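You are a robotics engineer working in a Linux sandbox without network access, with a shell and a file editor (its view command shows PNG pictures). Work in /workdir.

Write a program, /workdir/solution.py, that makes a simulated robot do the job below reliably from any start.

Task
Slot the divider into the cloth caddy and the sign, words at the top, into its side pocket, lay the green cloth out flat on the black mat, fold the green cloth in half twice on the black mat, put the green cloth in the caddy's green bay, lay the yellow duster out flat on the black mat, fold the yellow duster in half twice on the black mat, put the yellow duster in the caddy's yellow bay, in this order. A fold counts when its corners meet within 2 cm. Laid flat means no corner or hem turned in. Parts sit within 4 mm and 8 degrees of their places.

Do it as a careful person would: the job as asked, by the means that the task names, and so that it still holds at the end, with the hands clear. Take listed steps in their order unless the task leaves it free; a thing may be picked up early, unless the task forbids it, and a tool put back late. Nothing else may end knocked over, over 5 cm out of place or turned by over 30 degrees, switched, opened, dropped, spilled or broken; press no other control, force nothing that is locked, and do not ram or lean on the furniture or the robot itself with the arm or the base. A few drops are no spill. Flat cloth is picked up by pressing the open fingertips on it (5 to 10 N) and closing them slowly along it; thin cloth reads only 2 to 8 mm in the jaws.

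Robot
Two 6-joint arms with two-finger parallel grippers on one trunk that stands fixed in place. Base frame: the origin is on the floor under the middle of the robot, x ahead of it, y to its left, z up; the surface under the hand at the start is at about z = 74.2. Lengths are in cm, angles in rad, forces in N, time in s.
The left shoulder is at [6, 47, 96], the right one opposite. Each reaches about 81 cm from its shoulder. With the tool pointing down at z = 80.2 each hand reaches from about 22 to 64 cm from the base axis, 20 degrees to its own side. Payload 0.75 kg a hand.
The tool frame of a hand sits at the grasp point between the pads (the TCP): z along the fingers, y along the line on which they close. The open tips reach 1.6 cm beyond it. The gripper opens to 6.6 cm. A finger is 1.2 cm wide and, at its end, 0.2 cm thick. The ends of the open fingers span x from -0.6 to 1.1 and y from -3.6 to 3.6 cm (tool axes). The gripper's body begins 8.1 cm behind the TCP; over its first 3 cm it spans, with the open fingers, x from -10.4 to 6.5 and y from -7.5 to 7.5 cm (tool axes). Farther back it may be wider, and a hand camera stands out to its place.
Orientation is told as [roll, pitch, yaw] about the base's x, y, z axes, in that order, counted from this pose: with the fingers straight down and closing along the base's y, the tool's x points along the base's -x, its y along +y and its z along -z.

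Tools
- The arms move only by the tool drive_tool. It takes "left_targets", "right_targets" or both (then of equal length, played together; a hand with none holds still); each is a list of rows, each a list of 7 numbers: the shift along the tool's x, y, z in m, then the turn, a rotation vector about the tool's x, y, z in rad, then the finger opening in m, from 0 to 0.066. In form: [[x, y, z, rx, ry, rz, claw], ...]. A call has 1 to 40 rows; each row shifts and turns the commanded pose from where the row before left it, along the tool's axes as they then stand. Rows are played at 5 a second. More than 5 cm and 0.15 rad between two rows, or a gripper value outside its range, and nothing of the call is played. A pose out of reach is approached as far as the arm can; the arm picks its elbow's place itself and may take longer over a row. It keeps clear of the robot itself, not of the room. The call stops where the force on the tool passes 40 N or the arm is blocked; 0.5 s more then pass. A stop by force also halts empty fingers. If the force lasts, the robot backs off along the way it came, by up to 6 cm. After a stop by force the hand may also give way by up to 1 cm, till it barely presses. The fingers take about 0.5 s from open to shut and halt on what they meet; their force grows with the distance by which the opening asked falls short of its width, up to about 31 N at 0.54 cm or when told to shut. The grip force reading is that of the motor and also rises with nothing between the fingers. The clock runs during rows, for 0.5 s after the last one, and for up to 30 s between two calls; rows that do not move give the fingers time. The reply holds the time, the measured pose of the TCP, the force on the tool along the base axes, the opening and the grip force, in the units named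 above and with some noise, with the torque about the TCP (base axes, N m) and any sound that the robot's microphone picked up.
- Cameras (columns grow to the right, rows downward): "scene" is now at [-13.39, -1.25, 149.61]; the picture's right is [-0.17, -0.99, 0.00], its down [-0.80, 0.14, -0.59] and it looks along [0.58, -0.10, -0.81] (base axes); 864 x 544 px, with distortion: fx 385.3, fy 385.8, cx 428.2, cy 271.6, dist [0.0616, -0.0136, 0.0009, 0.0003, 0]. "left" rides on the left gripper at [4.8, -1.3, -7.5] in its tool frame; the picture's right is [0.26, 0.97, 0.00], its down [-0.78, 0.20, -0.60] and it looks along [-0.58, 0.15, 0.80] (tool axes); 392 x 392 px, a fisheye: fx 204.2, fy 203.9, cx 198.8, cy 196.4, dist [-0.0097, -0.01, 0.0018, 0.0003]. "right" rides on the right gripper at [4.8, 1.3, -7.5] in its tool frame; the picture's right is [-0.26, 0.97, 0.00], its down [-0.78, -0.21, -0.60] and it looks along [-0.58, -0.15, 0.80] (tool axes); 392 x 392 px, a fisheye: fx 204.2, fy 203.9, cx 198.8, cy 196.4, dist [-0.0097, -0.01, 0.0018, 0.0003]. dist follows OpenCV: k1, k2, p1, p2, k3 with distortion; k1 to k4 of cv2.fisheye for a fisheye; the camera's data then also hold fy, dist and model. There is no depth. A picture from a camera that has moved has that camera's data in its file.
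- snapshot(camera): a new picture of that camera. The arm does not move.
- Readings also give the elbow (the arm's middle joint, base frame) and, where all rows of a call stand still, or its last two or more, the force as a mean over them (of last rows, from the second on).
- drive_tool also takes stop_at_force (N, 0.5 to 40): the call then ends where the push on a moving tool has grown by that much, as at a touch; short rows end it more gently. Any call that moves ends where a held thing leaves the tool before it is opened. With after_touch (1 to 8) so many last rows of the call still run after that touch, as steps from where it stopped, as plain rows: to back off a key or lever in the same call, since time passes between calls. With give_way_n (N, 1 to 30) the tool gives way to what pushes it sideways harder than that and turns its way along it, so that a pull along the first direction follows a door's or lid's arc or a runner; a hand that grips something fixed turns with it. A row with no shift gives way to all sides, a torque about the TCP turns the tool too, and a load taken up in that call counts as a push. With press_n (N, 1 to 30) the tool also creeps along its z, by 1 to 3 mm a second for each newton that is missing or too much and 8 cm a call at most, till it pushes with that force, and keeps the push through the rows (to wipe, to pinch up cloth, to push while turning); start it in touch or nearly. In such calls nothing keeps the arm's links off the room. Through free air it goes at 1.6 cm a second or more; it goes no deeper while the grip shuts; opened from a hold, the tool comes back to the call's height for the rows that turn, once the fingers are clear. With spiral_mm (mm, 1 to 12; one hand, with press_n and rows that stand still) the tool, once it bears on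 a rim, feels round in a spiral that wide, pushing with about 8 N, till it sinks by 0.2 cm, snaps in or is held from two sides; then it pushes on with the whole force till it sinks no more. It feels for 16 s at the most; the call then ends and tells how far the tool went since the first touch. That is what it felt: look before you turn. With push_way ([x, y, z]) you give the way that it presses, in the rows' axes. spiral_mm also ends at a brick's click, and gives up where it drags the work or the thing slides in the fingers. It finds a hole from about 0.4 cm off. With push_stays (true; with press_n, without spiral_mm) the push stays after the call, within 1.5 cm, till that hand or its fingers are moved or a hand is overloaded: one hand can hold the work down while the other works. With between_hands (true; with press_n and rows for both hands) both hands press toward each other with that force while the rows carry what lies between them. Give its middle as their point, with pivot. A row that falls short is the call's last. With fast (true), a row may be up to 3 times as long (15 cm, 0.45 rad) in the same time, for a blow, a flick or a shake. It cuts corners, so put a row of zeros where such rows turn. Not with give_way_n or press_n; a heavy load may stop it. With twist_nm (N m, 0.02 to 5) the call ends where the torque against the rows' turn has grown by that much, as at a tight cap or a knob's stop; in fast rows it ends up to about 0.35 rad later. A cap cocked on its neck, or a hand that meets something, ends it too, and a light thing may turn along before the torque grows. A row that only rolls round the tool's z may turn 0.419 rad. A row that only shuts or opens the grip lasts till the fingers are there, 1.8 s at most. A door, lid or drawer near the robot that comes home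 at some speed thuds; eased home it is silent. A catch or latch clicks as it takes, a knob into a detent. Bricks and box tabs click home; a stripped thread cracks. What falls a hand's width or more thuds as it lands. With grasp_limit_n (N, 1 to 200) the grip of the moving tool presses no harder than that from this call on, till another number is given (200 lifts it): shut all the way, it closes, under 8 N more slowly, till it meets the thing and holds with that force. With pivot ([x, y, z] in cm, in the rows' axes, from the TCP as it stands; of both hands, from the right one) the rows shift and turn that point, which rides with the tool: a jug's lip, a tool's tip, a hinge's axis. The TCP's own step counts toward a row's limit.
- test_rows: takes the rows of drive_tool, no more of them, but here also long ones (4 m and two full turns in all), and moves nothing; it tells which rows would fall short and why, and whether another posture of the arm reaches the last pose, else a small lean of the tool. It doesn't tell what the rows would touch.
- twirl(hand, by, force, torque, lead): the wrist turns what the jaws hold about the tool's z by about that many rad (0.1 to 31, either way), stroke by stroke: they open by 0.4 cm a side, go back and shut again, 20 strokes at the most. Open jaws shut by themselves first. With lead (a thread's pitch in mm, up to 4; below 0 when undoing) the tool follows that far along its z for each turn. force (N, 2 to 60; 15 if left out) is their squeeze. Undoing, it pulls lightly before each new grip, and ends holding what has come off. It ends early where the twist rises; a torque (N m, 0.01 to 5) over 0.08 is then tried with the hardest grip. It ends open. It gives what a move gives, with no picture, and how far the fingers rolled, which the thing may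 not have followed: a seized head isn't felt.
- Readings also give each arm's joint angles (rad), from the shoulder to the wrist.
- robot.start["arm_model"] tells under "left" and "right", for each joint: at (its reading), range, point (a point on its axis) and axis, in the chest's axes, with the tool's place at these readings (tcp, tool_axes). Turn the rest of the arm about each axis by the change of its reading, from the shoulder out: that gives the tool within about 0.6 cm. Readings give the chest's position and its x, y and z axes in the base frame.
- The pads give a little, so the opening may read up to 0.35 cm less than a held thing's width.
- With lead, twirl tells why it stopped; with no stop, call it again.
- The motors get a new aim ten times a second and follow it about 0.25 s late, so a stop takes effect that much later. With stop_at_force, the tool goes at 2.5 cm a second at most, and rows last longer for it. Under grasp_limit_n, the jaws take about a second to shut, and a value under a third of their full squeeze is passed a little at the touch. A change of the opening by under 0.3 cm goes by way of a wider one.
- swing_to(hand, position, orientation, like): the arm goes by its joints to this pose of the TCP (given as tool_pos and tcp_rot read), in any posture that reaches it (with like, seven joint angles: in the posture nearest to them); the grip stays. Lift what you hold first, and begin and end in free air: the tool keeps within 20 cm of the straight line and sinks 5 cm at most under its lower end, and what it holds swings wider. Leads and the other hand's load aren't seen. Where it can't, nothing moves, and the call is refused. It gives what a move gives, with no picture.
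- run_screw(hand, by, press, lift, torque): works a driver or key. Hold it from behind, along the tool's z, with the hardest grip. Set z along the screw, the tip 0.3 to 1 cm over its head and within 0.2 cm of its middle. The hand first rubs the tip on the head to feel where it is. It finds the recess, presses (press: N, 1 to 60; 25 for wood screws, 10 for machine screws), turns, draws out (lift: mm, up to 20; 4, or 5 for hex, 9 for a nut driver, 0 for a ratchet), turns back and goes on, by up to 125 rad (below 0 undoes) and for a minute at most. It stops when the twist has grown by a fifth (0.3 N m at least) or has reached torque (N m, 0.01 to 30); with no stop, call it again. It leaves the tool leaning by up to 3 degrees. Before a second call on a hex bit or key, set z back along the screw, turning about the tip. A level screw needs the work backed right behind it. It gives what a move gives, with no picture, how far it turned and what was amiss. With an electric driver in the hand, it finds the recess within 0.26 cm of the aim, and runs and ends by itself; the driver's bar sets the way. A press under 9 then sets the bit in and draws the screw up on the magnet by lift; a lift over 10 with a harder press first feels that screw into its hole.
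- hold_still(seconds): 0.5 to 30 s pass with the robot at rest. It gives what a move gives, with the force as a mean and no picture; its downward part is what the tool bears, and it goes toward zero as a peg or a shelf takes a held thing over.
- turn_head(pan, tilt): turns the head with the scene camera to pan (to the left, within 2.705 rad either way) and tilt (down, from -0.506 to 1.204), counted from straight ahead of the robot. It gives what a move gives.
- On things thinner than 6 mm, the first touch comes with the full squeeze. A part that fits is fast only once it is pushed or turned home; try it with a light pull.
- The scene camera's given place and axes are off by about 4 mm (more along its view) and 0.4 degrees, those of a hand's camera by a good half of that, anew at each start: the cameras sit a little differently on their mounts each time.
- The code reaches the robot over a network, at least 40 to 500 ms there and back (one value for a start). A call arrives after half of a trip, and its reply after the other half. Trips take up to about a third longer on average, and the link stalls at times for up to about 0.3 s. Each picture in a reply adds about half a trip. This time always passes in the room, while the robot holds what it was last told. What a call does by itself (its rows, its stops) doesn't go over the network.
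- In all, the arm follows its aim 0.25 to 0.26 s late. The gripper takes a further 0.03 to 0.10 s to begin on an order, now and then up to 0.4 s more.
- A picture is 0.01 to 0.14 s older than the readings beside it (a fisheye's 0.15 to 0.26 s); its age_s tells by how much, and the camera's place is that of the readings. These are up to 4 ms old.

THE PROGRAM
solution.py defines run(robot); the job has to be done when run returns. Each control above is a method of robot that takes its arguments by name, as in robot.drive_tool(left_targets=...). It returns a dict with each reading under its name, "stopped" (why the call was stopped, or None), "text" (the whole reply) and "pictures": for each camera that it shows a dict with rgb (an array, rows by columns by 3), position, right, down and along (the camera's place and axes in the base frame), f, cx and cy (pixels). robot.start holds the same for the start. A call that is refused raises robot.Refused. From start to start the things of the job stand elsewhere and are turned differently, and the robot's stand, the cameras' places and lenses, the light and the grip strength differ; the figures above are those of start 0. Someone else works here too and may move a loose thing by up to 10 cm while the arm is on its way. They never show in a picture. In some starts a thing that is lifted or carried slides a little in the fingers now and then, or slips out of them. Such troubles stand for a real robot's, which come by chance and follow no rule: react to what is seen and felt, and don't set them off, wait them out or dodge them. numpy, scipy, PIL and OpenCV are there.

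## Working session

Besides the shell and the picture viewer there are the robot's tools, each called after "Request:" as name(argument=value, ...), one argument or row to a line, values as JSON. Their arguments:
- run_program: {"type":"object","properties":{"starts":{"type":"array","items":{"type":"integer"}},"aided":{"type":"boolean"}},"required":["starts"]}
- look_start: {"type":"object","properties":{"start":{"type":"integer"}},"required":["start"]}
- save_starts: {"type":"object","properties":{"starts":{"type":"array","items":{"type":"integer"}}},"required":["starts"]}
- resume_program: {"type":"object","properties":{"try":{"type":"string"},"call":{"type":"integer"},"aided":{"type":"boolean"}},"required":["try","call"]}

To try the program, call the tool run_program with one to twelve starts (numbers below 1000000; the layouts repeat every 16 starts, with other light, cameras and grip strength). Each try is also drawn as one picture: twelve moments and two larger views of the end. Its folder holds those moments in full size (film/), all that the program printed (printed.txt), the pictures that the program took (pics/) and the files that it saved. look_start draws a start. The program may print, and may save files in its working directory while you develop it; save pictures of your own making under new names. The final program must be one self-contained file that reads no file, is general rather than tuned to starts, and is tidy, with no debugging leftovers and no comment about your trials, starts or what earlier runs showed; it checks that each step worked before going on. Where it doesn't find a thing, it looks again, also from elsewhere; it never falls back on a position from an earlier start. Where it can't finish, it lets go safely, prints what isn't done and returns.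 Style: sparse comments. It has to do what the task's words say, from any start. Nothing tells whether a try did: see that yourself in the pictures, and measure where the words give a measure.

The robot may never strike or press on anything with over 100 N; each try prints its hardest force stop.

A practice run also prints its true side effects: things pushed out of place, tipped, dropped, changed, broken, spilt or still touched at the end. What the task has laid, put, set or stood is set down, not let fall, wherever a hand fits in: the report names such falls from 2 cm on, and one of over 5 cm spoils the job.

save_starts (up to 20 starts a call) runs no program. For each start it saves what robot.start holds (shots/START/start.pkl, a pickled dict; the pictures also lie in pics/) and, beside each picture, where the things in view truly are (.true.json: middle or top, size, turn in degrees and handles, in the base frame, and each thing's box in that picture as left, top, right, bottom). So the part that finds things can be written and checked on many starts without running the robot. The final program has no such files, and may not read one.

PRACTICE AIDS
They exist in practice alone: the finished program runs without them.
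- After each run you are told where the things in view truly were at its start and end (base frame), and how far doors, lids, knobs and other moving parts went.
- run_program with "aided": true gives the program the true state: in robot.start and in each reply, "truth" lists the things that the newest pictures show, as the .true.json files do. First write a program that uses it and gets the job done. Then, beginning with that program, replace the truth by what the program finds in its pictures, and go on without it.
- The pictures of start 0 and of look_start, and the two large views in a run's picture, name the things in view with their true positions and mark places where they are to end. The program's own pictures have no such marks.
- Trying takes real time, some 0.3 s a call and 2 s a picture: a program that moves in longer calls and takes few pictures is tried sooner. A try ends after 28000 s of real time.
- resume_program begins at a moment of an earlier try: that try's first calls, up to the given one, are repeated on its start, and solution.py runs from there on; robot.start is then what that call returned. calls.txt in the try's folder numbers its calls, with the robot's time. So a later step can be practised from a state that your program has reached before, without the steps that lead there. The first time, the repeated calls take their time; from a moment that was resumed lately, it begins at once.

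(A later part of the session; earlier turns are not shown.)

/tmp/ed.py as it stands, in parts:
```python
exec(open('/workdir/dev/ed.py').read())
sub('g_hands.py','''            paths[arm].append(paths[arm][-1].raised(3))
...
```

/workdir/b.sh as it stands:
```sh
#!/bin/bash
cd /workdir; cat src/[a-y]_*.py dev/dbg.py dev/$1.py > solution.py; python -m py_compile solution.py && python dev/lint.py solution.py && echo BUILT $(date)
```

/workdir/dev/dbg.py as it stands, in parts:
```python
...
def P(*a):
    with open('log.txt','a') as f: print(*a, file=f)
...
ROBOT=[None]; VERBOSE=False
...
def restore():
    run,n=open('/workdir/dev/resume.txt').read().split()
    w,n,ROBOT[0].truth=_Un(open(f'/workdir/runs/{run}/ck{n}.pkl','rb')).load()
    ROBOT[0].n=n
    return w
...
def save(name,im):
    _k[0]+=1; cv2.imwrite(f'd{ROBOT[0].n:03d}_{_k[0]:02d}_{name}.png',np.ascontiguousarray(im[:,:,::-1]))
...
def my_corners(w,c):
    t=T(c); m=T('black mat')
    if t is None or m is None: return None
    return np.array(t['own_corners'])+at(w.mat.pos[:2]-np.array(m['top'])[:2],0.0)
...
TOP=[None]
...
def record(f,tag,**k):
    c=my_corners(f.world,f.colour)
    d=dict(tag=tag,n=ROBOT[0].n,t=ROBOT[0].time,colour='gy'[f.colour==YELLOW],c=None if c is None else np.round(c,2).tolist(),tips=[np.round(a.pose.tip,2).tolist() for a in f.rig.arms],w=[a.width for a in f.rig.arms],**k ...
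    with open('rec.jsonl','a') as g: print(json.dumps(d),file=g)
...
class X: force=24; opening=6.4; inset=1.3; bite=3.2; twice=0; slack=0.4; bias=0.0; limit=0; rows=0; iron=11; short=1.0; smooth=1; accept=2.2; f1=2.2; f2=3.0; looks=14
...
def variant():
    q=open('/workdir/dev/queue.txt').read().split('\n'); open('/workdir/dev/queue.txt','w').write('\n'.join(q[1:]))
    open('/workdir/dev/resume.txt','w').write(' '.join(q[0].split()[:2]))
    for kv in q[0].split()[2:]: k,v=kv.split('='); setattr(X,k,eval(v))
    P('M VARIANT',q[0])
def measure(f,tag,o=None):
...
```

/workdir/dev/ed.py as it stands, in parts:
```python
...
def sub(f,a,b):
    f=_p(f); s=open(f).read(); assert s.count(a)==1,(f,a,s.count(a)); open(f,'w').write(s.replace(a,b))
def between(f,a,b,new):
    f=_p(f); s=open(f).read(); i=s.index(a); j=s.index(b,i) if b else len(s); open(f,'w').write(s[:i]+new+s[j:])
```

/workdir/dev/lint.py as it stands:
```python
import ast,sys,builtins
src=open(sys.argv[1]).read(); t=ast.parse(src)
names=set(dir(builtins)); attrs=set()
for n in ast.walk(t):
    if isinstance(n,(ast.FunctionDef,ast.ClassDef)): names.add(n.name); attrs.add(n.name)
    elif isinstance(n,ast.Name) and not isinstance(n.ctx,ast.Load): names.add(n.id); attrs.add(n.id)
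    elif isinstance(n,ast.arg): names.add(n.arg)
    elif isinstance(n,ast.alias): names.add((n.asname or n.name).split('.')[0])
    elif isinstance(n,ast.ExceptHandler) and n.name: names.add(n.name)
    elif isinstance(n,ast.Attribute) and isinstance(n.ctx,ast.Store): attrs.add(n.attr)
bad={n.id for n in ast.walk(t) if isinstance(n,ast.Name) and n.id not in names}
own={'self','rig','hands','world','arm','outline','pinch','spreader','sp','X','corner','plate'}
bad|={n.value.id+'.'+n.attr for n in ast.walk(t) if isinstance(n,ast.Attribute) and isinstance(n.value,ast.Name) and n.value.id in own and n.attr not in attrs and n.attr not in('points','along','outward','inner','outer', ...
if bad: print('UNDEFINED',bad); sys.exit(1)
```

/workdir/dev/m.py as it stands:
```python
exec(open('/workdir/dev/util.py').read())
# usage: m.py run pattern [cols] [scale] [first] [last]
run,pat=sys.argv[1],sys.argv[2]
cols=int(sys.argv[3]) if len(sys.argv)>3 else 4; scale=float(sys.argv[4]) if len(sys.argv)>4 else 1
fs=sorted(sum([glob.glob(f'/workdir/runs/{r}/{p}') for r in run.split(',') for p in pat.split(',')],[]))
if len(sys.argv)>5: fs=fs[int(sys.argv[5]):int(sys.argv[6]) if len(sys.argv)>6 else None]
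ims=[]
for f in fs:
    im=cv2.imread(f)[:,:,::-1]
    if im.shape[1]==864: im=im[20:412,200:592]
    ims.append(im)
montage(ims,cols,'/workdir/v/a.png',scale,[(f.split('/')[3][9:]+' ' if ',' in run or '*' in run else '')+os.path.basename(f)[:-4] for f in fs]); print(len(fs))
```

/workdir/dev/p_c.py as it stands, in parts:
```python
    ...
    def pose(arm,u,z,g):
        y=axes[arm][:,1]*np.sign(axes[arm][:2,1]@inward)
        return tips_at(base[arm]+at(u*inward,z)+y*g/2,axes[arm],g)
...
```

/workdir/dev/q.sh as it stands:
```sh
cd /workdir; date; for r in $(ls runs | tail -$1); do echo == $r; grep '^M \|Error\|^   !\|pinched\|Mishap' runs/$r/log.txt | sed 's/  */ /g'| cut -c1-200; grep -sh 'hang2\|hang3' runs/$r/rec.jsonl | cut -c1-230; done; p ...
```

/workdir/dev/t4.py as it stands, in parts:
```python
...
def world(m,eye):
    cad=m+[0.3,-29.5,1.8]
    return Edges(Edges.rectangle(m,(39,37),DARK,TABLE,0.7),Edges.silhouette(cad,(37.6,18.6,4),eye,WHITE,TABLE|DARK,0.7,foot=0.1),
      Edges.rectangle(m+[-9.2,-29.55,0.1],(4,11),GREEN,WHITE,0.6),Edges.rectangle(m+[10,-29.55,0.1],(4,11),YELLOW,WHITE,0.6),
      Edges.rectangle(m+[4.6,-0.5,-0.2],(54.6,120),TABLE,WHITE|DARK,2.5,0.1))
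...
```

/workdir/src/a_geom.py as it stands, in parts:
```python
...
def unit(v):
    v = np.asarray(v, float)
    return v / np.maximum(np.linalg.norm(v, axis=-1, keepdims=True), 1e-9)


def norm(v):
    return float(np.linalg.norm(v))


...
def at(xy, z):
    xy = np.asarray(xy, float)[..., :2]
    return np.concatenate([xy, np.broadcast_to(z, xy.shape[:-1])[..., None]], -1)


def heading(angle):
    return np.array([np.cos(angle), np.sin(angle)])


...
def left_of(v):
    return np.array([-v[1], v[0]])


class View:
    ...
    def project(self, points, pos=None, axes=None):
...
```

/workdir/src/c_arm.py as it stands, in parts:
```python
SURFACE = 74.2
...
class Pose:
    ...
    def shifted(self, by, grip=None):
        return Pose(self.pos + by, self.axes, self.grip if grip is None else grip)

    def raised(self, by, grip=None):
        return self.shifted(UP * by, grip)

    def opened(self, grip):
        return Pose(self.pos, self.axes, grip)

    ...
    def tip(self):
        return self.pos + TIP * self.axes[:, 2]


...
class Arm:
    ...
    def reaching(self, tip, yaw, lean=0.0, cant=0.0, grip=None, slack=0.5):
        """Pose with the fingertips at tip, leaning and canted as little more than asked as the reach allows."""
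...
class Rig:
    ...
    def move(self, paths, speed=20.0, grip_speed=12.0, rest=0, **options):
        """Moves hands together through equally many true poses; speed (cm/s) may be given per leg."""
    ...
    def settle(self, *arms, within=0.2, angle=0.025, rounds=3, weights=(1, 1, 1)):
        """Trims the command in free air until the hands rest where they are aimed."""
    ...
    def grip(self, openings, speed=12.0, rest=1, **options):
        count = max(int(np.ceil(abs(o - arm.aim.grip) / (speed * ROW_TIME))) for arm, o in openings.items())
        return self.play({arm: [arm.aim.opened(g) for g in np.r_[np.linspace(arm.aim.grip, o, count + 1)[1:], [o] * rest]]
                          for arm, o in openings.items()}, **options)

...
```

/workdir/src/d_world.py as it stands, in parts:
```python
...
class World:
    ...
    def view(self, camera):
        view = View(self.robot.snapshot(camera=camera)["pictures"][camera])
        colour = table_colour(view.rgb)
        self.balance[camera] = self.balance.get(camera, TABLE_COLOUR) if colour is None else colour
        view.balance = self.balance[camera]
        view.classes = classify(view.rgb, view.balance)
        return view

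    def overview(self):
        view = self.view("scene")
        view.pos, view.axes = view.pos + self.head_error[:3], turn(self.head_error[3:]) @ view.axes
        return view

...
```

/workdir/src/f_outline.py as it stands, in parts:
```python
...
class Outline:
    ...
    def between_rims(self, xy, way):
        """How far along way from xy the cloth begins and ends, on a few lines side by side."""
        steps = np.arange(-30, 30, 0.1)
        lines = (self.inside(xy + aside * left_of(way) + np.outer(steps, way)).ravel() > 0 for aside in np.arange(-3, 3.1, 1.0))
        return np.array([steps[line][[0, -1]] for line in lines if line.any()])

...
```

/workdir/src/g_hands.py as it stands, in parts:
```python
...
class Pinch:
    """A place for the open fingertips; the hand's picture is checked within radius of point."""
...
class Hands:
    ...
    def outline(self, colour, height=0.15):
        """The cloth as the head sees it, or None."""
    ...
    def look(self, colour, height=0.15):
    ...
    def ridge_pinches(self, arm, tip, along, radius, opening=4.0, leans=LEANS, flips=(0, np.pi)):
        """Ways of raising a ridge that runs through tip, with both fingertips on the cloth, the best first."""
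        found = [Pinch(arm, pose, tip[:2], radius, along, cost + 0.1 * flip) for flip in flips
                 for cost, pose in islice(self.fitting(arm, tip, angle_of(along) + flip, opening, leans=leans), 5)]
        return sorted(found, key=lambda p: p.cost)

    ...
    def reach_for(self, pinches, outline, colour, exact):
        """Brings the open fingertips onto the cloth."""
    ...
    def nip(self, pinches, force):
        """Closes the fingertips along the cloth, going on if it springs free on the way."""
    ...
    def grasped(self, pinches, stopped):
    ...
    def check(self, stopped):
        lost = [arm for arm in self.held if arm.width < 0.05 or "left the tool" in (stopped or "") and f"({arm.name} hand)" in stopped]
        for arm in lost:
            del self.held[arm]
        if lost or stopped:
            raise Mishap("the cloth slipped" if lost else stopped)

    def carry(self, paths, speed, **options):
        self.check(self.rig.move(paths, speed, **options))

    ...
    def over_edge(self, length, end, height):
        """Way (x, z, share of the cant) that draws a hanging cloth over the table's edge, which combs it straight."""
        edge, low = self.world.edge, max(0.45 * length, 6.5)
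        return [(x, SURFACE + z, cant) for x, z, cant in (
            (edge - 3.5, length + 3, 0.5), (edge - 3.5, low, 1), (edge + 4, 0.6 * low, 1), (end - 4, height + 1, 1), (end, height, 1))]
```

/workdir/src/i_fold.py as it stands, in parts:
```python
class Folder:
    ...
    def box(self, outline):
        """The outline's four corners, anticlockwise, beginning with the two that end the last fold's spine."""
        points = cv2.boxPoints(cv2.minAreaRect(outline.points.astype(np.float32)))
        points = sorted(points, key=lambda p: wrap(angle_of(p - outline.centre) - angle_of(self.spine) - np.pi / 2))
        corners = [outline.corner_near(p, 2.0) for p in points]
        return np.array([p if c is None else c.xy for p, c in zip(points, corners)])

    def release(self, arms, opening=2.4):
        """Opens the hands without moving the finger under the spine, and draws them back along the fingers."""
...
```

```bash
cd /workdir; cat > dev/p_t.py <<'EOF'
X.d1=1.6; X.g1=5.0; X.n1=14; X.h1=3.5; X.d2=7; X.g2=6.0; X.n2=0; X.z2=0.3; X.cant=0.45; X.bias=0.4; X.hr=1.5; X.pics=1
def zs(f,tag):
    f.world.overview(); f.world.last=None; c=my_corners(f.world,f.colour); a=f.rig.right
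    P('M  ',tag,ROBOT[0].n,'w',a.width,np.round(c[f.order]-f.c0,1).tolist(),'tip',np.round(a.pose.tip-[0,0,74.2],1).tolist()); return c[f.order]
def shot(f,arm,tag):
    v=f.world.view(arm.name); c=v.project(arm.read.tip).astype(int); save('s_'+tag,cv2.resize(v.rgb[max(c[1]-190,0):c[1]+110,c[0]-150:c[0]+150][::-1,::-1],(320,320),interpolation=cv2.INTER_CUBIC))
def head(f,tag):
    v=f.world.overview(); f.world.last=None; c=v.project(np.array([36,-3,78.])).astype(int); save('s_'+tag,cv2.resize(v.rgb[c[1]-80:c[1]+70,c[0]-75:c[0]+75],(320,320),interpolation=cv2.INTER_CUBIC))
def fold_t(self,outline):
    hands,rig=self.hands,self.rig; t=self.thickness; arm=rig.right; length=self.side/2-1.5
    c=my_corners(self.world,self.colour); k=np.argsort(-c[:,1]); self.order=sorted(k[:2],key=lambda i:c[i,2])+sorted(k[2:],key=lambda i:c[i,2]); self.c0=c[self.order]
    corners=self.box(outline); hem=corners[2:].mean(0); along=unit(left_of(corners[3]-corners[2])); along*=np.sign(along[0])
    depth=np.median(outline.between_rims(hem,along),0); line=hem+X.bias*left_of(along)
    first=hands.ridge_pinches(arm,at(line+(depth[1]-X.d1)*along,SURFACE+t),along,16,X.g1,flips=[0])[0]
    hands.reach_for([first],outline,self.colour,True)
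    stopped=hands.nip([first],X.n1); hands.held[arm]=first; hands.check(stopped); zs(self,'nip1')
    base=first.pose.opened(0.0)
    hands.carry({arm:base.raised(X.h1)},8,rest=1); zs(self,'lift1'); head(self,'lift1')
    hands.held.clear()
    rig.move({arm:[base.raised(X.hr),base.raised(X.hr,X.g2)]},8,grip_speed=6); zs(self,'open')
    second=base.shifted(at((X.d1-X.d2)*along,0.0),X.g2)
    rig.move({arm:[second.raised(X.hr+0.5)]},8,rest=1); rig.settle(arm,within=0.1,angle=0.012,weights=(1,1,0.4)); shot(self,arm,'tent')
    p=Pinch(arm,second,line,0,along)
    if X.n2:
        rig.move({arm:second.raised(-0.3)},4); P('M   miss',second.tip-arm.pose.tip); stopped=hands.nip([p],X.n2)
    else:
        rig.move({arm:second.raised(t+X.z2)},4,rest=1); P('M   miss',second.tip-arm.pose.tip,arm.pose.tip[2]-74.2); stopped=rig.grip({arm:0.0},4,rest=2)
    zs(self,'nip2'); hands.grasped([p],stopped); shot(self,arm,'nip2')
    way=hands.over_edge(length,self.spreader.near+length+1.0,1.3+2*t); y=-4
    here=arm.goal
    path=[arm.reaching(np.array([x,y,z]),np.pi/2,0.1,X.cant*c_,0.0) for x,z,c_ in way]
    hands.carry({arm:[here.raised(length+1),path[0]]},12,rest=3); head(self,'hang'); self.c0=self.c0*0+arm.pose.tip; zs(self,'hang')
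    hands.carry({arm:path[1:]},10,rest=1); self.c0=self.c0*0+arm.pose.tip; zs(self,'laid')
    self.release([arm]); self.spine=heading(0.0); record(self,'nip2')
@guarded
def run(robot):
    variant(); f=restore(); TOP[0]=f; h=f.hands; colour=f.colour
    o=h.look(colour,0.15+f.thickness); measure(f,'f1',o)
    fold_t(f,o)
    o=h.look(colour,0.15+2*f.thickness); measure(f,'f2',o); head(f,'end')
EOF
./b.sh p_t; printf '036_start68 200\n034_start60 329\n' > dev/queue.txt
```

```text
BUILT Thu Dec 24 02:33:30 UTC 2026
```

Request:
resume_program(
  try="036_start68",
  call=200,
  aided=true,
)

```text
start 68: the program ran to its end; ended at 380 s after 39 calls; force stops 0; side effects: none; picture: runs/062_start68/film.png
truly, at the start (base frame, cm): red divider middle [50.3, -5.5, 76.7], turned -102.0 degrees; white sign middle [47.7, -19.6, 77.7], turned -121.0 degrees; green cloth middle [38.2, 26.6, 76.8], its own corners [[44.0, 34.7, 75.1], [35.5, 30.0, 74.3], [30.8, 21.4, 74.3], [45.0, 33.8, 75.9]], 20% lying open; black mat top [47.7, -6.5, 74.2], turned -90.0 degrees; caddy's green bay top [38.4, -36.0, 74.4], turned -90.0 degrees; yellow duster middle [56.7, 24.0, 75.5], its own corners [[58.2, 31.0, 74.1], [60.7, 19.9, 74.1], [59.5, 19.0, 77.2], [52.8, 35.1, 74.2]], 31% lying open; caddy's yellow bay top [57.6, -36.0, 74.4], turned -90.0 degrees; cloth caddy middle [48.0, -37.0, 76.0], turned -90.0 degrees
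truly, at the end (base frame, cm): red divider middle [48.1, -36.1, 76.9], turned -90.0 degrees; white sign middle [48.0, -46.5, 77.9], turned -180.0 degrees; green cloth middle [40.2, -3.6, 75.4], its own corners [[32.1, -8.0, 74.6], [32.6, -7.9, 76.3], [32.0, -7.2, 75.7], [30.8, -6.6, 75.0]], 28% lying open; black mat top [47.7, -6.5, 74.2], turned -90.0 degrees; caddy's green bay top [38.4, -36.1, 74.4], turned -90.0 degrees; yellow duster middle [56.7, 24.0, 75.5], its own corners [[58.2, 31.0, 74.1], [60.7, 19.9, 74.1], [59.5, 19.0, 77.2], [52.8, 35.1, 74.2]], 31% lying open; caddy's yellow bay top [57.6, -36.1, 74.4], turned -90.0 degrees; cloth caddy middle [48.0, -37.1, 76.0], turned -90.0 degrees
```

Request:
resume_program(
  try="034_start60",
  call=329,
  aided=true,
)

```text
start 60: the program ran to its end; ended at 682 s after 32 calls; force stops 0; side effects: none; picture: runs/063_start60/film.png
truly, at the start (base frame, cm): red divider middle [54.9, -1.1, 76.7], turned -95.0 degrees; white sign middle [53.3, -18.8, 77.7], turned -119.0 degrees; green cloth middle [38.3, 17.8, 76.9], its own corners [[44.6, 23.9, 74.6], [36.1, 20.5, 74.3], [30.8, 12.3, 74.5], [44.4, 26.4, 77.9]], 19% lying open; black mat top [47.7, -6.5, 74.2], turned -90.0 degrees; caddy's green bay top [38.4, -36.0, 74.4], turned -90.0 degrees; yellow duster middle [56.7, 24.0, 75.5], its own corners [[58.2, 31.0, 74.1], [60.7, 20.0, 74.1], [59.5, 19.0, 77.2], [52.7, 35.1, 74.2]], 31% lying open; caddy's yellow bay top [57.6, -36.0, 74.4], turned -90.0 degrees; cloth caddy middle [48.0, -37.0, 76.0], turned -90.0 degrees
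truly, at the end (base frame, cm): red divider middle [48.0, -35.9, 76.9], turned -90.0 degrees; white sign middle [48.1, -46.3, 77.9], turned -180.0 degrees; green cloth middle [38.2, -35.4, 75.6], its own corners [[30.3, -29.3, 75.9], [33.1, -27.3, 75.1], [33.6, -27.6, 74.7], [31.9, -29.3, 74.7]], 29% lying open; black mat top [47.7, -6.5, 74.2], turned -90.0 degrees; caddy's green bay top [38.4, -36.0, 74.4], turned -90.0 degrees; yellow duster middle [35.3, -2.8, 75.4], its own corners [[37.6, -5.8, 74.8], [31.5, -7.1, 75.7], [31.6, -7.6, 74.8], [24.9, -0.2, 74.8]], 25% lying open; caddy's yellow bay top [57.6, -36.0, 74.4], turned -90.0 degrees; cloth caddy middle [48.0, -37.0, 76.0], turned -90.0 degrees
```

```bash
cd /workdir; bash dev/q.sh 2 'd*_s_*.png' 5 1
```

```text
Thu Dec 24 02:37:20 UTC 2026
== 062_start68
M VARIANT 036_start68 200
M g f1 201 t326 WORST 0.8 [-0.3 -0.3 0.7] [-0.2 -0.1 0.6] box [15.2 28.1] at [-16. -1.6]
 ! 212 344.5 ['stopped in row 9 (right hand): the held thing left the tool; the commanded pose is now the measured one']
M nip1 215 w 0.88 [[1.5, -0.6, 0.0], [1.6, -0.6, -0.1], [0.9, -0.4, 0.0], [0.9, -0.4, 0.0]] tip [42.7, -8.5, 0.6]
M lift1 217 w 0.82 [[1.7, -1.5, 0.0], [1.7, -1.5, -0.1], [1.7, 0.2, 0.0], [1.8, 0.2, 0.0]] tip [42.9, -8.2, 3.9]
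M open 220 w 5.95 [[1.7, -1.4, 0.0], [1.8, -1.4, -0.1], [1.9, 0.4, 0.0], [2.0, 0.4, 0.0]] tip [43.0, -8.2, 2.2]
M miss [-0.06 -0.14 -0.75] 1.0538965957252202
M nip2 228 w 0.95 [[1.2, -3.9, 0.0], [1.2, -3.8, -0.1], [1.4, 3.2, 0.0], [1.5, 3.4, 0.0]] tip [37.8, -7.3, 1.0]
 pinched right 0.95 at [31.83 -7.38] [-0.04 0.2 0.68] [-1.33 -2.23 3.36] 362.9
M hang 233 w 0.9 [[-0.9, -3.3, -10.5], [-2.1, -4.1, -9.6], [-0.9, -3.3, -12.2], [1.6, -3.6, -11.6]] tip [20.9, -4.0, 15.4]
M laid 235 w 0.9 [[-10.3, -3.3, -0.4], [-10.0, -3.8, 0.2], [-11.6, -2.7, -1.1], [-10.2, -4.1, -1.5]] tip [43.2, -3.8, 1.9]
M g f2 238 t379 XY 2.2 3d 2.6 [-1.3 1.4 0.4] [-0.1 0.8 1.1] [0.5 0.1 1.7] box [14.7 16.1] at [-15.8 -0.9]
== 063_start60
M VARIANT 034_start60 329
M y f1 330 t632 WORST 1.9 [-0.3 1.1 0.9] [-0.5 1.8 0.4] box [14.2 28.1] at [-13.2 2.9]
M nip1 338 w 1.05 [[1.9, -0.2, 0.0], [2.1, -0.2, 0.0], [1.8, 0.4, 0.0], [1.7, 0.4, 0.1]] tip [46.5, -3.3, 0.2]
M lift1 340 w 0.67 [[2.5, -0.4, 0.0], [2.8, -0.4, -0.1], [1.9, 0.3, 0.0], [1.8, 0.3, 0.0]] tip [46.2, -3.6, 3.0]
M open 343 w 6.03 [[2.6, -0.5, 0.0], [2.9, -0.4, 0.0], [2.2, 0.4, 0.0], [2.0, 0.4, 0.0]] tip [46.3, -3.7, 1.2]
M miss [-0.11 -0.07 -0.85] 1.003539976935727
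M nip2 350 w 0.71 [[2.5, -1.0, 0.0], [2.8, -1.0, 0.2], [2.2, 0.4, 0.0], [2.0, 0.5, 0.1]] tip [41.1, -3.4, 0.9]
 pinched right 0.71 at [34.92 -3.61] [0.09 0.05 0.77] [-0.82 -1.03 1.06] 663.9
M hang 355 w 0.52 [[-0.4, 8.0, -19.0], [-2.2, -4.0, -12.1], [8.8, 0.0, -15.7], [-1.0, -4.3, -12.5]] tip [20.7, -4.1, 15.8]
M laid 357 w 0.52 [[-18.7, 3.8, -1.4], [-11.8, -3.7, -1.3], [-5.8, -1.9, -1.5], [-11.9, -3.2, -0.5]] tip [43.3, -4.1, 2.0]
M y f2 360 t681 XY 13.9 3d 13.9 [-6. -1.8 0. ] [-12.7 5.6 0. ] [-6.1 -1.3 0.9] box [10.4 21.3] at [-16.3 1.3]
10
```

View /workdir/v/a.png

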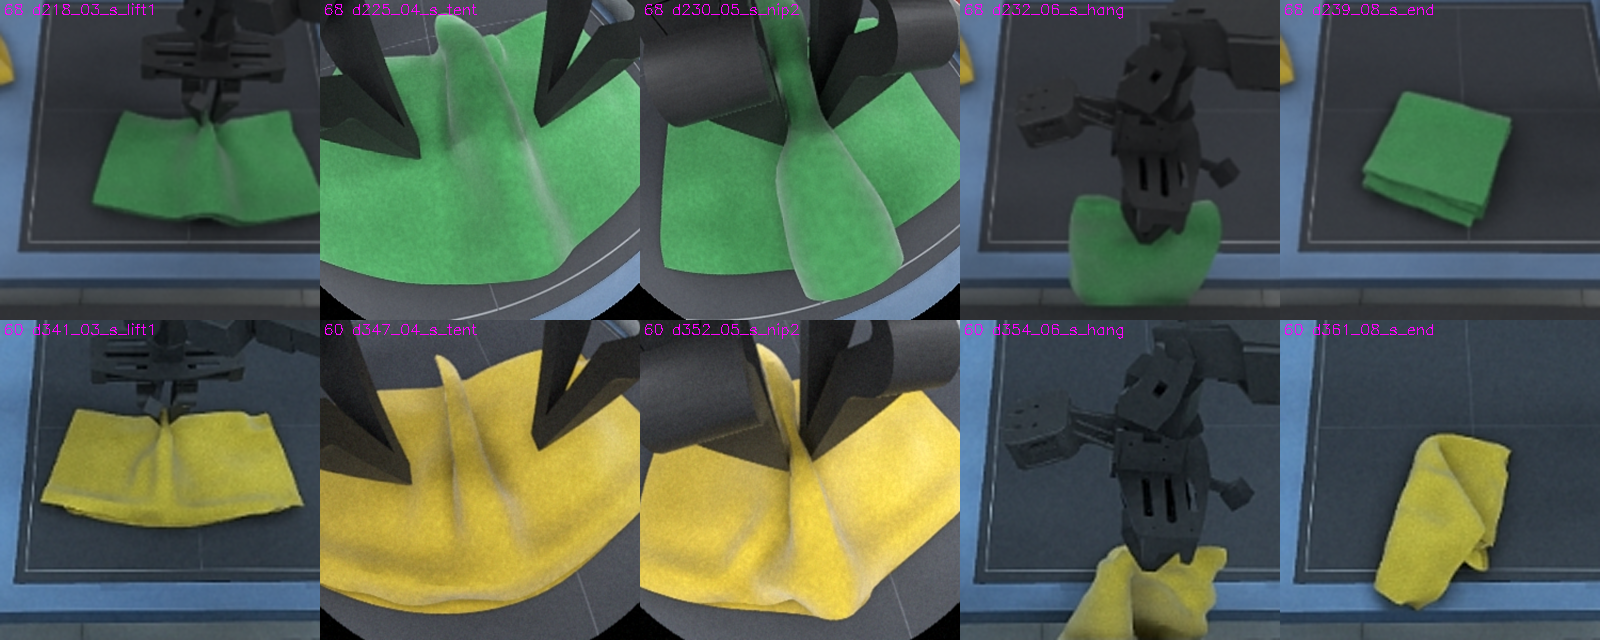

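```bash
cd /workdir; python - <<'EOF'
exec(open('dev/ed.py').read())
between('dev/p_t.py',"    base=first.pose.opened(0.0)","    way=hands.over_edge",'''    base=first.pose.opened(0.0); floor=arm.pose.tip[2]; here=base; h=X.h1
    for n,d in enumerate(X.ds):
        hands.carry({arm:here.raised(h)},8,rest=1); zs(self,'lift'); h=X.h2
        hands.held.clear()
        rig.move({arm:[here.raised(X.hr),here.raised(X.hr,X.g2)]},8,grip_speed=6)
        here=base.shifted(at((X.d1-d)*along,floor+X.z2-base.tip[2]),X.g2)
        rig.move({arm:[here.raised(X.hr),here]},[8,4],rest=1); rig.settle(arm,within=0.12,angle=0.015); shot(self,arm,'tent')
        p=Pinch(arm,here,line,0,along); P('M   miss',here.tip-arm.pose.tip,floor-74.2); stopped=rig.grip({arm:0.0},4,rest=2)
        hands.held[arm]=p; here=here.opened(0.0); zs(self,'nip')
    hands.carry({arm:here.raised(3)},8); shot(self,arm,'nip2')
''')
sub('dev/p_t.py',"X.z2=0.3;","X.z2=0.3; X.ds=(5.5,9); X.h2=2.5;")
sub('dev/p_t.py',"way=hands.over_edge(length,self.spreader.near+length+1.0,1.3+2*t); y=-4","way=hands.over_edge(length,self.spreader.near+length+1.0,1.3+2*t); y=-4-(X.ds[-1]-7)")
EOF
cat dev/ed.py; grep -n "way=hands" dev/p_t.py; ./b.sh p_t; printf '036_start68 200\n034_start60 329 g1=4.0\n' > dev/queue.txt
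```

```text
def _p(f): return f if f.startswith('/') else '/workdir/'+f if '/' in f else '/workdir/src/'+f
def sub(f,a,b):
    f=_p(f); s=open(f).read(); assert s.count(a)==1,(f,a,s.count(a)); open(f,'w').write(s.replace(a,b))
def between(f,a,b,new):
    f=_p(f); s=open(f).read(); i=s.index(a); j=s.index(b,i) if b else len(s); open(f,'w').write(s[:i]+new+s[j:])
27:    way=hands.over_edge(length,self.spreader.near+length+1.0,1.3+2*t); y=-4-(X.ds[-1]-7)
BUILT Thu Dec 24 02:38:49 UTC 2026
```

Request:
resume_program(
  try="036_start68",
  call=200,
  aided=true,
)

```text
start 68: the program ran to its end; ended at 392 s after 44 calls; force stops 0; side effects: none; picture: runs/064_start68/film.png
truly, at the start (base frame, cm): red divider middle [50.3, -5.5, 76.7], turned -102.0 degrees; white sign middle [47.7, -19.6, 77.7], turned -121.0 degrees; green cloth middle [38.2, 26.6, 76.8], its own corners [[44.0, 34.7, 75.1], [35.5, 30.0, 74.3], [30.8, 21.4, 74.3], [45.0, 33.8, 75.9]], 20% lying open; black mat top [47.7, -6.5, 74.2], turned -90.0 degrees; caddy's green bay top [38.4, -36.0, 74.4], turned -90.0 degrees; yellow duster middle [56.7, 24.0, 75.5], its own corners [[58.2, 31.0, 74.1], [60.7, 19.9, 74.1], [59.5, 19.0, 77.2], [52.8, 35.1, 74.2]], 31% lying open; caddy's yellow bay top [57.6, -36.0, 74.4], turned -90.0 degrees; cloth caddy middle [48.0, -37.0, 76.0], turned -90.0 degrees
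truly, at the end (base frame, cm): red divider middle [48.1, -36.1, 76.9], turned -90.0 degrees; white sign middle [48.0, -46.5, 77.9], turned -180.0 degrees; green cloth middle [41.4, -4.5, 75.5], its own corners [[34.4, -9.6, 74.6], [33.5, -8.1, 76.3], [33.2, -8.0, 75.5], [32.2, -8.5, 74.9]], 27% lying open; black mat top [47.7, -6.5, 74.2], turned -90.0 degrees; caddy's green bay top [38.4, -36.1, 74.4], turned -90.0 degrees; yellow duster middle [56.7, 24.0, 75.5], its own corners [[58.2, 31.0, 74.1], [60.7, 19.9, 74.1], [59.5, 19.0, 77.2], [52.8, 35.1, 74.2]], 31% lying open; caddy's yellow bay top [57.6, -36.1, 74.4], turned -90.0 degrees; cloth caddy middle [48.0, -37.1, 76.0], turned -90.0 degrees
```

Request:
resume_program(
  try="034_start60",
  call=329,
  aided=true,
)

```text
start 60: the program ran to its end; ended at 698 s after 41 calls; force stops 0; side effects: none; picture: runs/065_start60/film.png
truly, at the start (base frame, cm): red divider middle [54.9, -1.1, 76.7], turned -95.0 degrees; white sign middle [53.3, -18.8, 77.7], turned -119.0 degrees; green cloth middle [38.3, 17.8, 76.9], its own corners [[44.6, 23.9, 74.6], [36.1, 20.5, 74.3], [30.8, 12.3, 74.5], [44.4, 26.4, 77.9]], 19% lying open; black mat top [47.7, -6.5, 74.2], turned -90.0 degrees; caddy's green bay top [38.4, -36.0, 74.4], turned -90.0 degrees; yellow duster middle [56.7, 24.0, 75.5], its own corners [[58.2, 31.0, 74.1], [60.7, 20.0, 74.1], [59.5, 19.0, 77.2], [52.7, 35.1, 74.2]], 31% lying open; caddy's yellow bay top [57.6, -36.0, 74.4], turned -90.0 degrees; cloth caddy middle [48.0, -37.0, 76.0], turned -90.0 degrees
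truly, at the end (base frame, cm): red divider middle [48.0, -35.9, 76.9], turned -90.0 degrees; white sign middle [48.1, -46.3, 77.9], turned -180.0 degrees; green cloth middle [38.2, -35.4, 75.6], its own corners [[30.3, -29.3, 75.9], [33.1, -27.3, 75.1], [33.6, -27.6, 74.7], [31.9, -29.3, 74.7]], 29% lying open; black mat top [47.7, -6.5, 74.2], turned -90.0 degrees; caddy's green bay top [38.4, -36.0, 74.4], turned -90.0 degrees; yellow duster middle [39.1, -6.0, 75.3], its own corners [[30.8, -8.2, 74.4], [33.7, -8.3, 74.4], [31.7, -10.4, 75.1], [31.2, -10.2, 74.3]], 24% lying open; caddy's yellow bay top [57.6, -36.0, 74.4], turned -90.0 degrees; cloth caddy middle [48.0, -37.0, 76.0], turned -90.0 degrees
```

```bash
cd /workdir; bash dev/q.sh 2 'd*_s_*.png' 6 0.9
```

```text
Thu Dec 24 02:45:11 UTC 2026
== 064_start68
M VARIANT 036_start68 200
M g f1 201 t326 WORST 0.8 [-0.3 -0.3 0.7] [-0.2 -0.1 0.6] box [15.2 28.1] at [-16. -1.6]
M nip1 213 w 0.88 [[1.2, -0.3, 0.0], [1.2, -0.3, -0.1], [0.8, 0.0, 0.0], [0.9, -0.1, 0.0]] tip [43.1, -7.8, 0.6]
M lift 215 w 0.82 [[1.7, -0.9, 0.0], [1.8, -0.9, -0.1], [1.2, 0.1, 0.0], [1.3, 0.1, 0.0]] tip [43.1, -7.8, 3.6]
M miss [-0.1 0.03 0.11] 0.6029673103055728
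M nip 223 w 0.95 [[2.8, -1.7, 0.0], [2.8, -1.7, -0.1], [1.8, 2.0, 0.0], [2.0, 2.4, 0.0]] tip [39.1, -7.5, 0.9]
M lift 225 w 0.93 [[2.7, -2.3, 0.0], [2.7, -2.2, -0.1], [1.8, 2.0, 0.0], [2.0, 2.4, 0.0]] tip [39.0, -7.6, 2.8]
M miss [ 0.15 -0.07 0.07] 0.6029673103055728
M nip 233 w 1.0 [[1.5, -4.7, 0.0], [1.6, -4.7, -0.1], [0.7, 4.5, 0.0], [0.9, 5.1, 0.0]] tip [35.9, -7.6, 0.8]
M hang 238 w 0.93 [[-1.1, -2.8, -9.7], [-2.2, -2.7, -8.7], [-1.0, -3.7, -10.7], [1.9, -4.0, -8.9]] tip [21.2, -6.3, 15.3]
M laid 240 w 0.95 [[-9.3, -2.1, -0.5], [-9.1, -1.9, 0.3], [-10.1, -2.7, -1.1], [-7.8, -3.6, -1.4]] tip [43.6, -5.9, 1.8]
M g f2 243 t391 XY 2.5 3d 2.5 [-2.2 1.1 0.3] [-1.2 1.6 0.9] [-0.9 1.5 1.7] box [14.6 15.8] at [-14.4 -2.1]
== 065_start60
M VARIANT 034_start60 329 g1=4.0
M y f1 330 t632 WORST 1.9 [-0.3 1.1 0.9] [-0.5 1.8 0.4] box [14.2 28.1] at [-13.2 2.9]
M nip1 341 w 0.62 [[1.9, -0.5, 0.0], [2.2, -0.4, -0.1], [1.8, 0.2, 0.0], [1.7, 0.2, 0.0]] tip [46.4, -3.4, 0.2]
M lift 343 w 0.2 [[2.8, -1.0, 0.2], [3.1, -1.1, 0.1], [3.0, 0.1, 0.0], [2.7, 0.0, 0.0]] tip [46.2, -3.6, 3.3]
M miss [0.22 0.08 0.1 ] 0.24558750818866315
M nip 351 w 0.32 [[1.7, -0.9, 0.0], [1.9, -0.9, -0.1], [2.7, 2.5, 0.0], [2.5, 2.8, 0.0]] tip [42.2, -3.4, 0.4]
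M lift 353 w 0.32 [[1.7, -1.1, 0.0], [1.2, -2.1, -0.1], [2.6, 2.9, 0.0], [2.4, 3.1, -0.1]] tip [42.1, -3.4, 2.6]
M miss [ 0.02 -0.1 0.07] 0.24558750818866315
M nip 359 w 0.34 [[-0.9, -1.1, 0.0], [-1.5, -2.1, -0.2], [2.8, 2.5, 0.0], [2.7, 3.4, 0.0]] tip [39.0, -3.5, 0.5]
M hang 364 w 0.34 [[0.8, -4.4, -11.6], [-1.0, -4.9, -10.8], [1.0, -3.4, -12.2], [1.9, -2.9, -9.2]] tip [20.7, -6.1, 15.5]
M laid 366 w 0.34 [[-11.8, -4.5, -1.3], [-11.2, -4.6, -0.5], [-12.1, -2.5, -1.2], [-9.2, -2.6, -1.2]] tip [42.8, -5.9, 1.4]
M y f2 369 t697 XY 3.1 3d 3.1 [-0.4 2. 0.1] [2.5 1.9 0.1] [ 0.5 -0.2 0.8] box [14.6 15.4] at [-15.9 -2.8]
10
```

View /workdir/v/a.png

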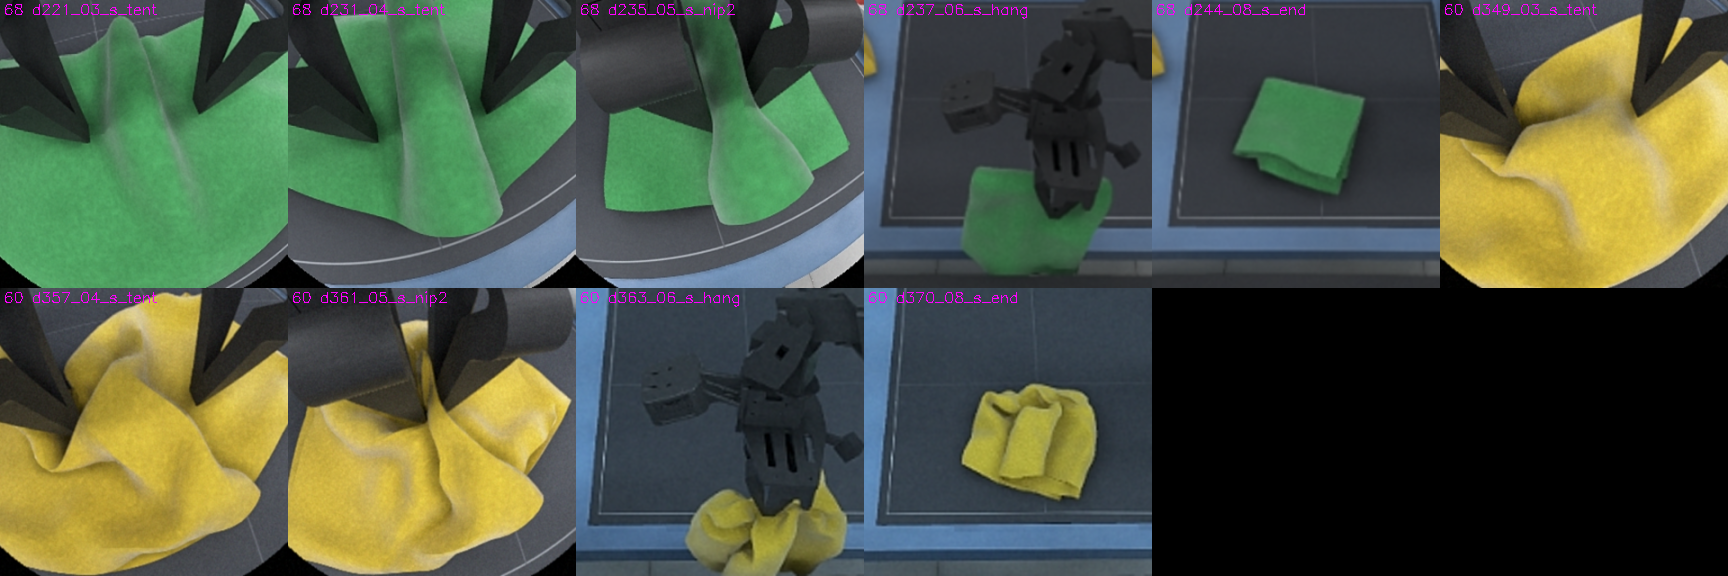

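```bash
cd /workdir; cat > dev/f3.py <<'EOF'
import json,glob,sys,numpy as np
np.set_printoptions(precision=1,suppress=True,linewidth=200,sign=' ',floatmode='fixed')
for f in sorted(glob.glob('runs/*/rec.jsonl')):
    if f[5:8]<sys.argv[1]: continue
    R=[json.loads(l) for l in open(f)]
    v=[l.strip() for l in open(f.replace('rec.jsonl','log.txt')) if 'VARIANT' in l]
    f1=None; S={}
    for r in R:
        if r['c'] is None: continue
        c=np.array(r['c']); S[r['tag']]=r
        if r['tag']=='f1': f1=c; w=None
        if r['tag']=='nip2': w=r['w']
        if r['tag']=='f2' and f1 is not None and w:
            k=np.argsort(-f1[:,1]); L=sorted(k[:2],key=lambda i:f1[i,2]); Rr=sorted(k[2:],key=lambda i:f1[i,2])
            A,B=(L,Rr) if c[L,2].mean()<c[Rr,2].mean() else (Rr,L)
            o=[A[1],A[0],B[0],B[1]]
            XY=max(np.linalg.norm((a-b)[:2]) for a in c for b in c)
            if XY<6:
                print(f[5:16],r['colour'],'w',w,'XY %.1f'%XY,'f1',(f1[A[1]]-f1[A[0]])[:2],(f1[B[1]]-f1[B[0]])[:2],v[0][22:] if v else '')
                for tag in ('hang2','laid2','f2'):
                    if tag in S:
                        q=np.array(S[tag]['c'])[o]; n=3 if tag=='hang2' else 2
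                        print('     ',tag.ljust(6),'outer 4-1',(q[3]-q[0])[:n],'inner 3-2',(q[2]-q[1])[:n],'slip 1-2',(q[0]-q[1])[:n],'4-3',(q[3]-q[2])[:n])
            w=None
EOF
python dev/f3.py 039
```

```text
039_start68 g w [0.9, 0.8] XY 3.9 f1 [-0.3 -0.3] [-0.2 -0.1] 200 opening=5.5 force=24
      hang2  outer 4-1 [-1.9 -1.0 -0.2] inner 3-2 [ 0.5 -1.7 -0.6] slip 1-2 [ 1.7  1.0  1.3] 4-3 [-0.7  1.7  1.7]
      laid2  outer 4-1 [-1.5 -0.9] inner 3-2 [-1.1 -1.8] slip 1-2 [ 1.8  0.9] 4-3 [ 1.4  1.8]
      f2     outer 4-1 [-1.6 -0.9] inner 3-2 [-1.1 -1.8] slip 1-2 [ 1.8  0.8] 4-3 [ 1.3  1.7]
040_start68 g w [0.93, 0.95] XY 2.9 f1 [-0.3 -0.3] [-0.2 -0.1] 200 opening=4.5 force=24 twice=1
      hang2  outer 4-1 [-2.6 -1.1 -0.5] inner 3-2 [-0.2 -1.4  0.0] slip 1-2 [ 1.3  0.8  2.0] 4-3 [-1.1  1.1  1.5]
      laid2  outer 4-1 [-1.2 -0.8] inner 3-2 [-0.5 -1.2] slip 1-2 [ 1.7  0.6] 4-3 [ 1.0  1.0]
      f2     outer 4-1 [-1.2 -0.8] inner 3-2 [-0.6 -1.1] slip 1-2 [ 1.7  0.7] 4-3 [ 1.1  1.0]
045_start68 g w [0.85, 0.9] XY 2.9 f1 [-0.3 -0.3] [-0.2 -0.1] 200 slack=-0.5 opening=5.5 bias=0.7
      hang2  outer 4-1 [-2.1  0.7  2.5] inner 3-2 [ 0.0  0.7  2.3] slip 1-2 [ 1.0  0.8  1.5] 4-3 [-1.1  0.8  1.7]
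      laid2  outer 4-1 [ 1.0  0.7] inner 3-2 [ 1.5  1.0] slip 1-2 [ 1.7  0.9] 4-3 [ 1.2  0.6]
      f2     outer 4-1 [ 0.7  0.7] inner 3-2 [ 1.5  1.0] slip 1-2 [ 1.7  0.9] 4-3 [ 0.9  0.6]
047_start68 g w [0.82, 0.9] XY 2.7 f1 [-0.3 -0.3] [-0.2 -0.1] 200 slack=-0.5 opening=6.4 bias=0.7 inset=1.2
      hang2  outer 4-1 [-3.0 -0.1  3.1] inner 3-2 [-0.4 -0.7  2.8] slip 1-2 [ 0.8  0.3  1.0] 4-3 [-1.8  0.9  1.3]
      laid2  outer 4-1 [ 1.3  0.4] inner 3-2 [ 2.3  0.1] slip 1-2 [ 1.4  0.4] 4-3 [ 0.4  0.7]
      f2     outer 4-1 [ 1.3  0.3] inner 3-2 [ 2.2  0.1] slip 1-2 [ 1.3  0.5] 4-3 [ 0.4  0.7]
048_start68 g w [0.8, 0.85] XY 2.4 f1 [-0.3 -0.3] [-0.2 -0.1] 200 slack=-0.5
      hang2  outer 4-1 [-2.5 -0.8 -0.4] inner 3-2 [-0.3 -0.3  0.6] slip 1-2 [ 0.7  1.0  1.7] 4-3 [-1.5  0.5  0.7]
      laid2  outer 4-1 [-1.9 -0.6] inner 3-2 [-0.1 -0.2] slip 1-2 [ 1.9  1.0] 4-3 [ 0.1  0.6]
      f2     outer 4-1 [-1.8 -0.6] inner 3-2 [-0.1 -0.2] slip 1-2 [ 2.0  1.0] 4-3 [ 0.3  0.6]
050_start74 g w [0.6, 0.86] XY 3.3 f1 [-0.6 -0.4] [-0.1 -0.2] 
      hang2  outer 4-1 [-2.7 -0.8  1.2] inner 3-2 [-0.3 -1.5  0.7] slip 1-2 [ 0.3  0.8  1.2] 4-3 [-2.1  1.5  1.7]
      laid2  outer 4-1 [-0.8 -1.5] inner 3-2 [-0.2 -1.6] slip 1-2 [ 1.6  1.1] 4-3 [ 1.0  1.2]
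      f2     outer 4-1 [-1.0 -1.7] inner 3-2 [-0.1 -1.6] slip 1-2 [ 1.7  1.2] 4-3 [ 0.8  1.1]
050_start76 g w [0.78, 0.86] XY 2.2 f1 [ 0.9  0.6] [-0.9  0.6] 
      hang2  outer 4-1 [-2.8  1.9  3.1] inner 3-2 [-1.4 -0.3  0.9] slip 1-2 [ 1.9 -0.4  0.3] 4-3 [ 0.5  1.8  2.5]
      laid2  outer 4-1 [ 1.0  1.3] inner 3-2 [ 0.1 -0.4] slip 1-2 [ 0.8 -0.1] 4-3 [ 1.7  1.6]
      f2     outer 4-1 [ 0.9  1.2] inner 3-2 [ 0.1 -0.4] slip 1-2 [ 0.8 -0.1] 4-3 [ 1.6  1.5]
050_start77 y w [0.37, 0.31] XY 3.4 f1 [ 0.2  0.3] [ 0.6  0.3] 
      hang2  outer 4-1 [ 1.7 -1.3  0.3] inner 3-2 [-0.2 -2.4  0.1] slip 1-2 [-0.8 -1.4  1.3] 4-3 [ 1.1 -0.3  1.5]
      laid2  outer 4-1 [ 0.9 -1.3] inner 3-2 [ 0.3 -2.1] slip 1-2 [ 1.2 -1.5] 4-3 [ 1.8 -0.7]
      f2     outer 4-1 [ 0.7 -1.2] inner 3-2 [ 0.2 -2.2] slip 1-2 [ 1.3 -1.6] 4-3 [ 1.8 -0.6]
050_start78 g w [0.7, 0.94] XY 4.6 f1 [-0.2  0.0] [-0.2  0.1] 
      hang2  outer 4-1 [-0.7 -0.8  1.8] inner 3-2 [ 0.1 -2.5  0.5] slip 1-2 [ 0.2  1.0  1.2] 4-3 [-0.6  2.7  2.5]
      laid2  outer 4-1 [ 1.8  0.7] inner 3-2 [-0.1 -2.1] slip 1-2 [ 1.2  1.1] 4-3 [ 3.1  3.9]
      f2     outer 4-1 [ 1.4  0.6] inner 3-2 [-0.2 -2.1] slip 1-2 [ 1.2  1.0] 4-3 [ 2.8  3.7]
050_start80 g w [0.67, 0.8] XY 3.5 f1 [-0.8 -0.1] [-0.5  0.1] 
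      hang2  outer 4-1 [-2.9  0.3  2.9] inner 3-2 [ 0.1  0.9  2.6] slip 1-2 [ 1.3  2.2  1.6] 4-3 [-1.7  1.6  1.9]
      laid2  outer 4-1 [ 0.7  0.0] inner 3-2 [ 2.3  0.9] slip 1-2 [ 2.1  2.2] 4-3 [ 0.5  1.3]
      f2     outer 4-1 [ 0.6  0.0] inner 3-2 [ 2.3  0.8] slip 1-2 [ 2.2  2.1] 4-3 [ 0.5  1.3]
050_start82 g w [0.84, 0.91] XY 2.6 f1 [-0.4 -0.3] [-0.4 -0.3] 
      hang2  outer 4-1 [-2.0  1.5  1.5] inner 3-2 [ 0.5  1.5  1.3] slip 1-2 [ 1.0 -1.2  1.2] 4-3 [-1.5 -1.2  1.4]
      laid2  outer 4-1 [-0.2  1.4] inner 3-2 [ 0.8  1.4] slip 1-2 [ 1.5 -1.2] 4-3 [ 0.5 -1.2]
      f2     outer 4-1 [-0.2  1.4] inner 3-2 [ 0.8  1.3] slip 1-2 [ 1.4 -1.2] 4-3 [ 0.4 -1.1]
050_start83 y w [0.31, 0.16] XY 1.4 f1 [-0.2  0.5] [ 0.7  0.6] 
      hang2  outer 4-1 [-4.1 -0.9  1.0] inner 3-2 [ 0.4  0.2  2.3] slip 1-2 [ 1.8  1.0  1.4] 4-3 [-2.7 -0.1  0.1]
      laid2  outer 4-1 [ 0.7 -0.1] inner 3-2 [ 1.3 -0.1] slip 1-2 [ 0.5  0.3] 4-3 [-0.1  0.3]
      f2     outer 4-1 [ 1.0 -0.1] inner 3-2 [ 1.4 -0.1] slip 1-2 [ 0.4  0.3] 4-3 [ 0.0  0.3]
062_start68 g w [4.5, 3.95] XY 2.2 f1 [-0.2 -0.1] [-0.3 -0.3] 200
      f2     outer 4-1 [ 0.5  0.1] inner 3-2 [ 1.2 -0.6] slip 1-2 [ 1.3 -1.4] 4-3 [ 0.6 -0.7]
064_start68 g w [4.5, 3.88] XY 2.5 f1 [-0.2 -0.1] [-0.3 -0.3] 200
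      f2     outer 4-1 [-0.9  1.5] inner 3-2 [ 1.0  0.5] slip 1-2 [ 2.2 -1.1] 4-3 [ 0.3 -0.1]
065_start60 y w [4.44, 3.93] XY 3.1 f1 [-0.5  1.8] [-0.3  1.1] 329 g1=4.0
      f2     outer 4-1 [-2.0 -2.1] inner 3-2 [ 0.4 -2.0] slip 1-2 [ 2.9 -0.1] 4-3 [ 0.5 -0.2]
```

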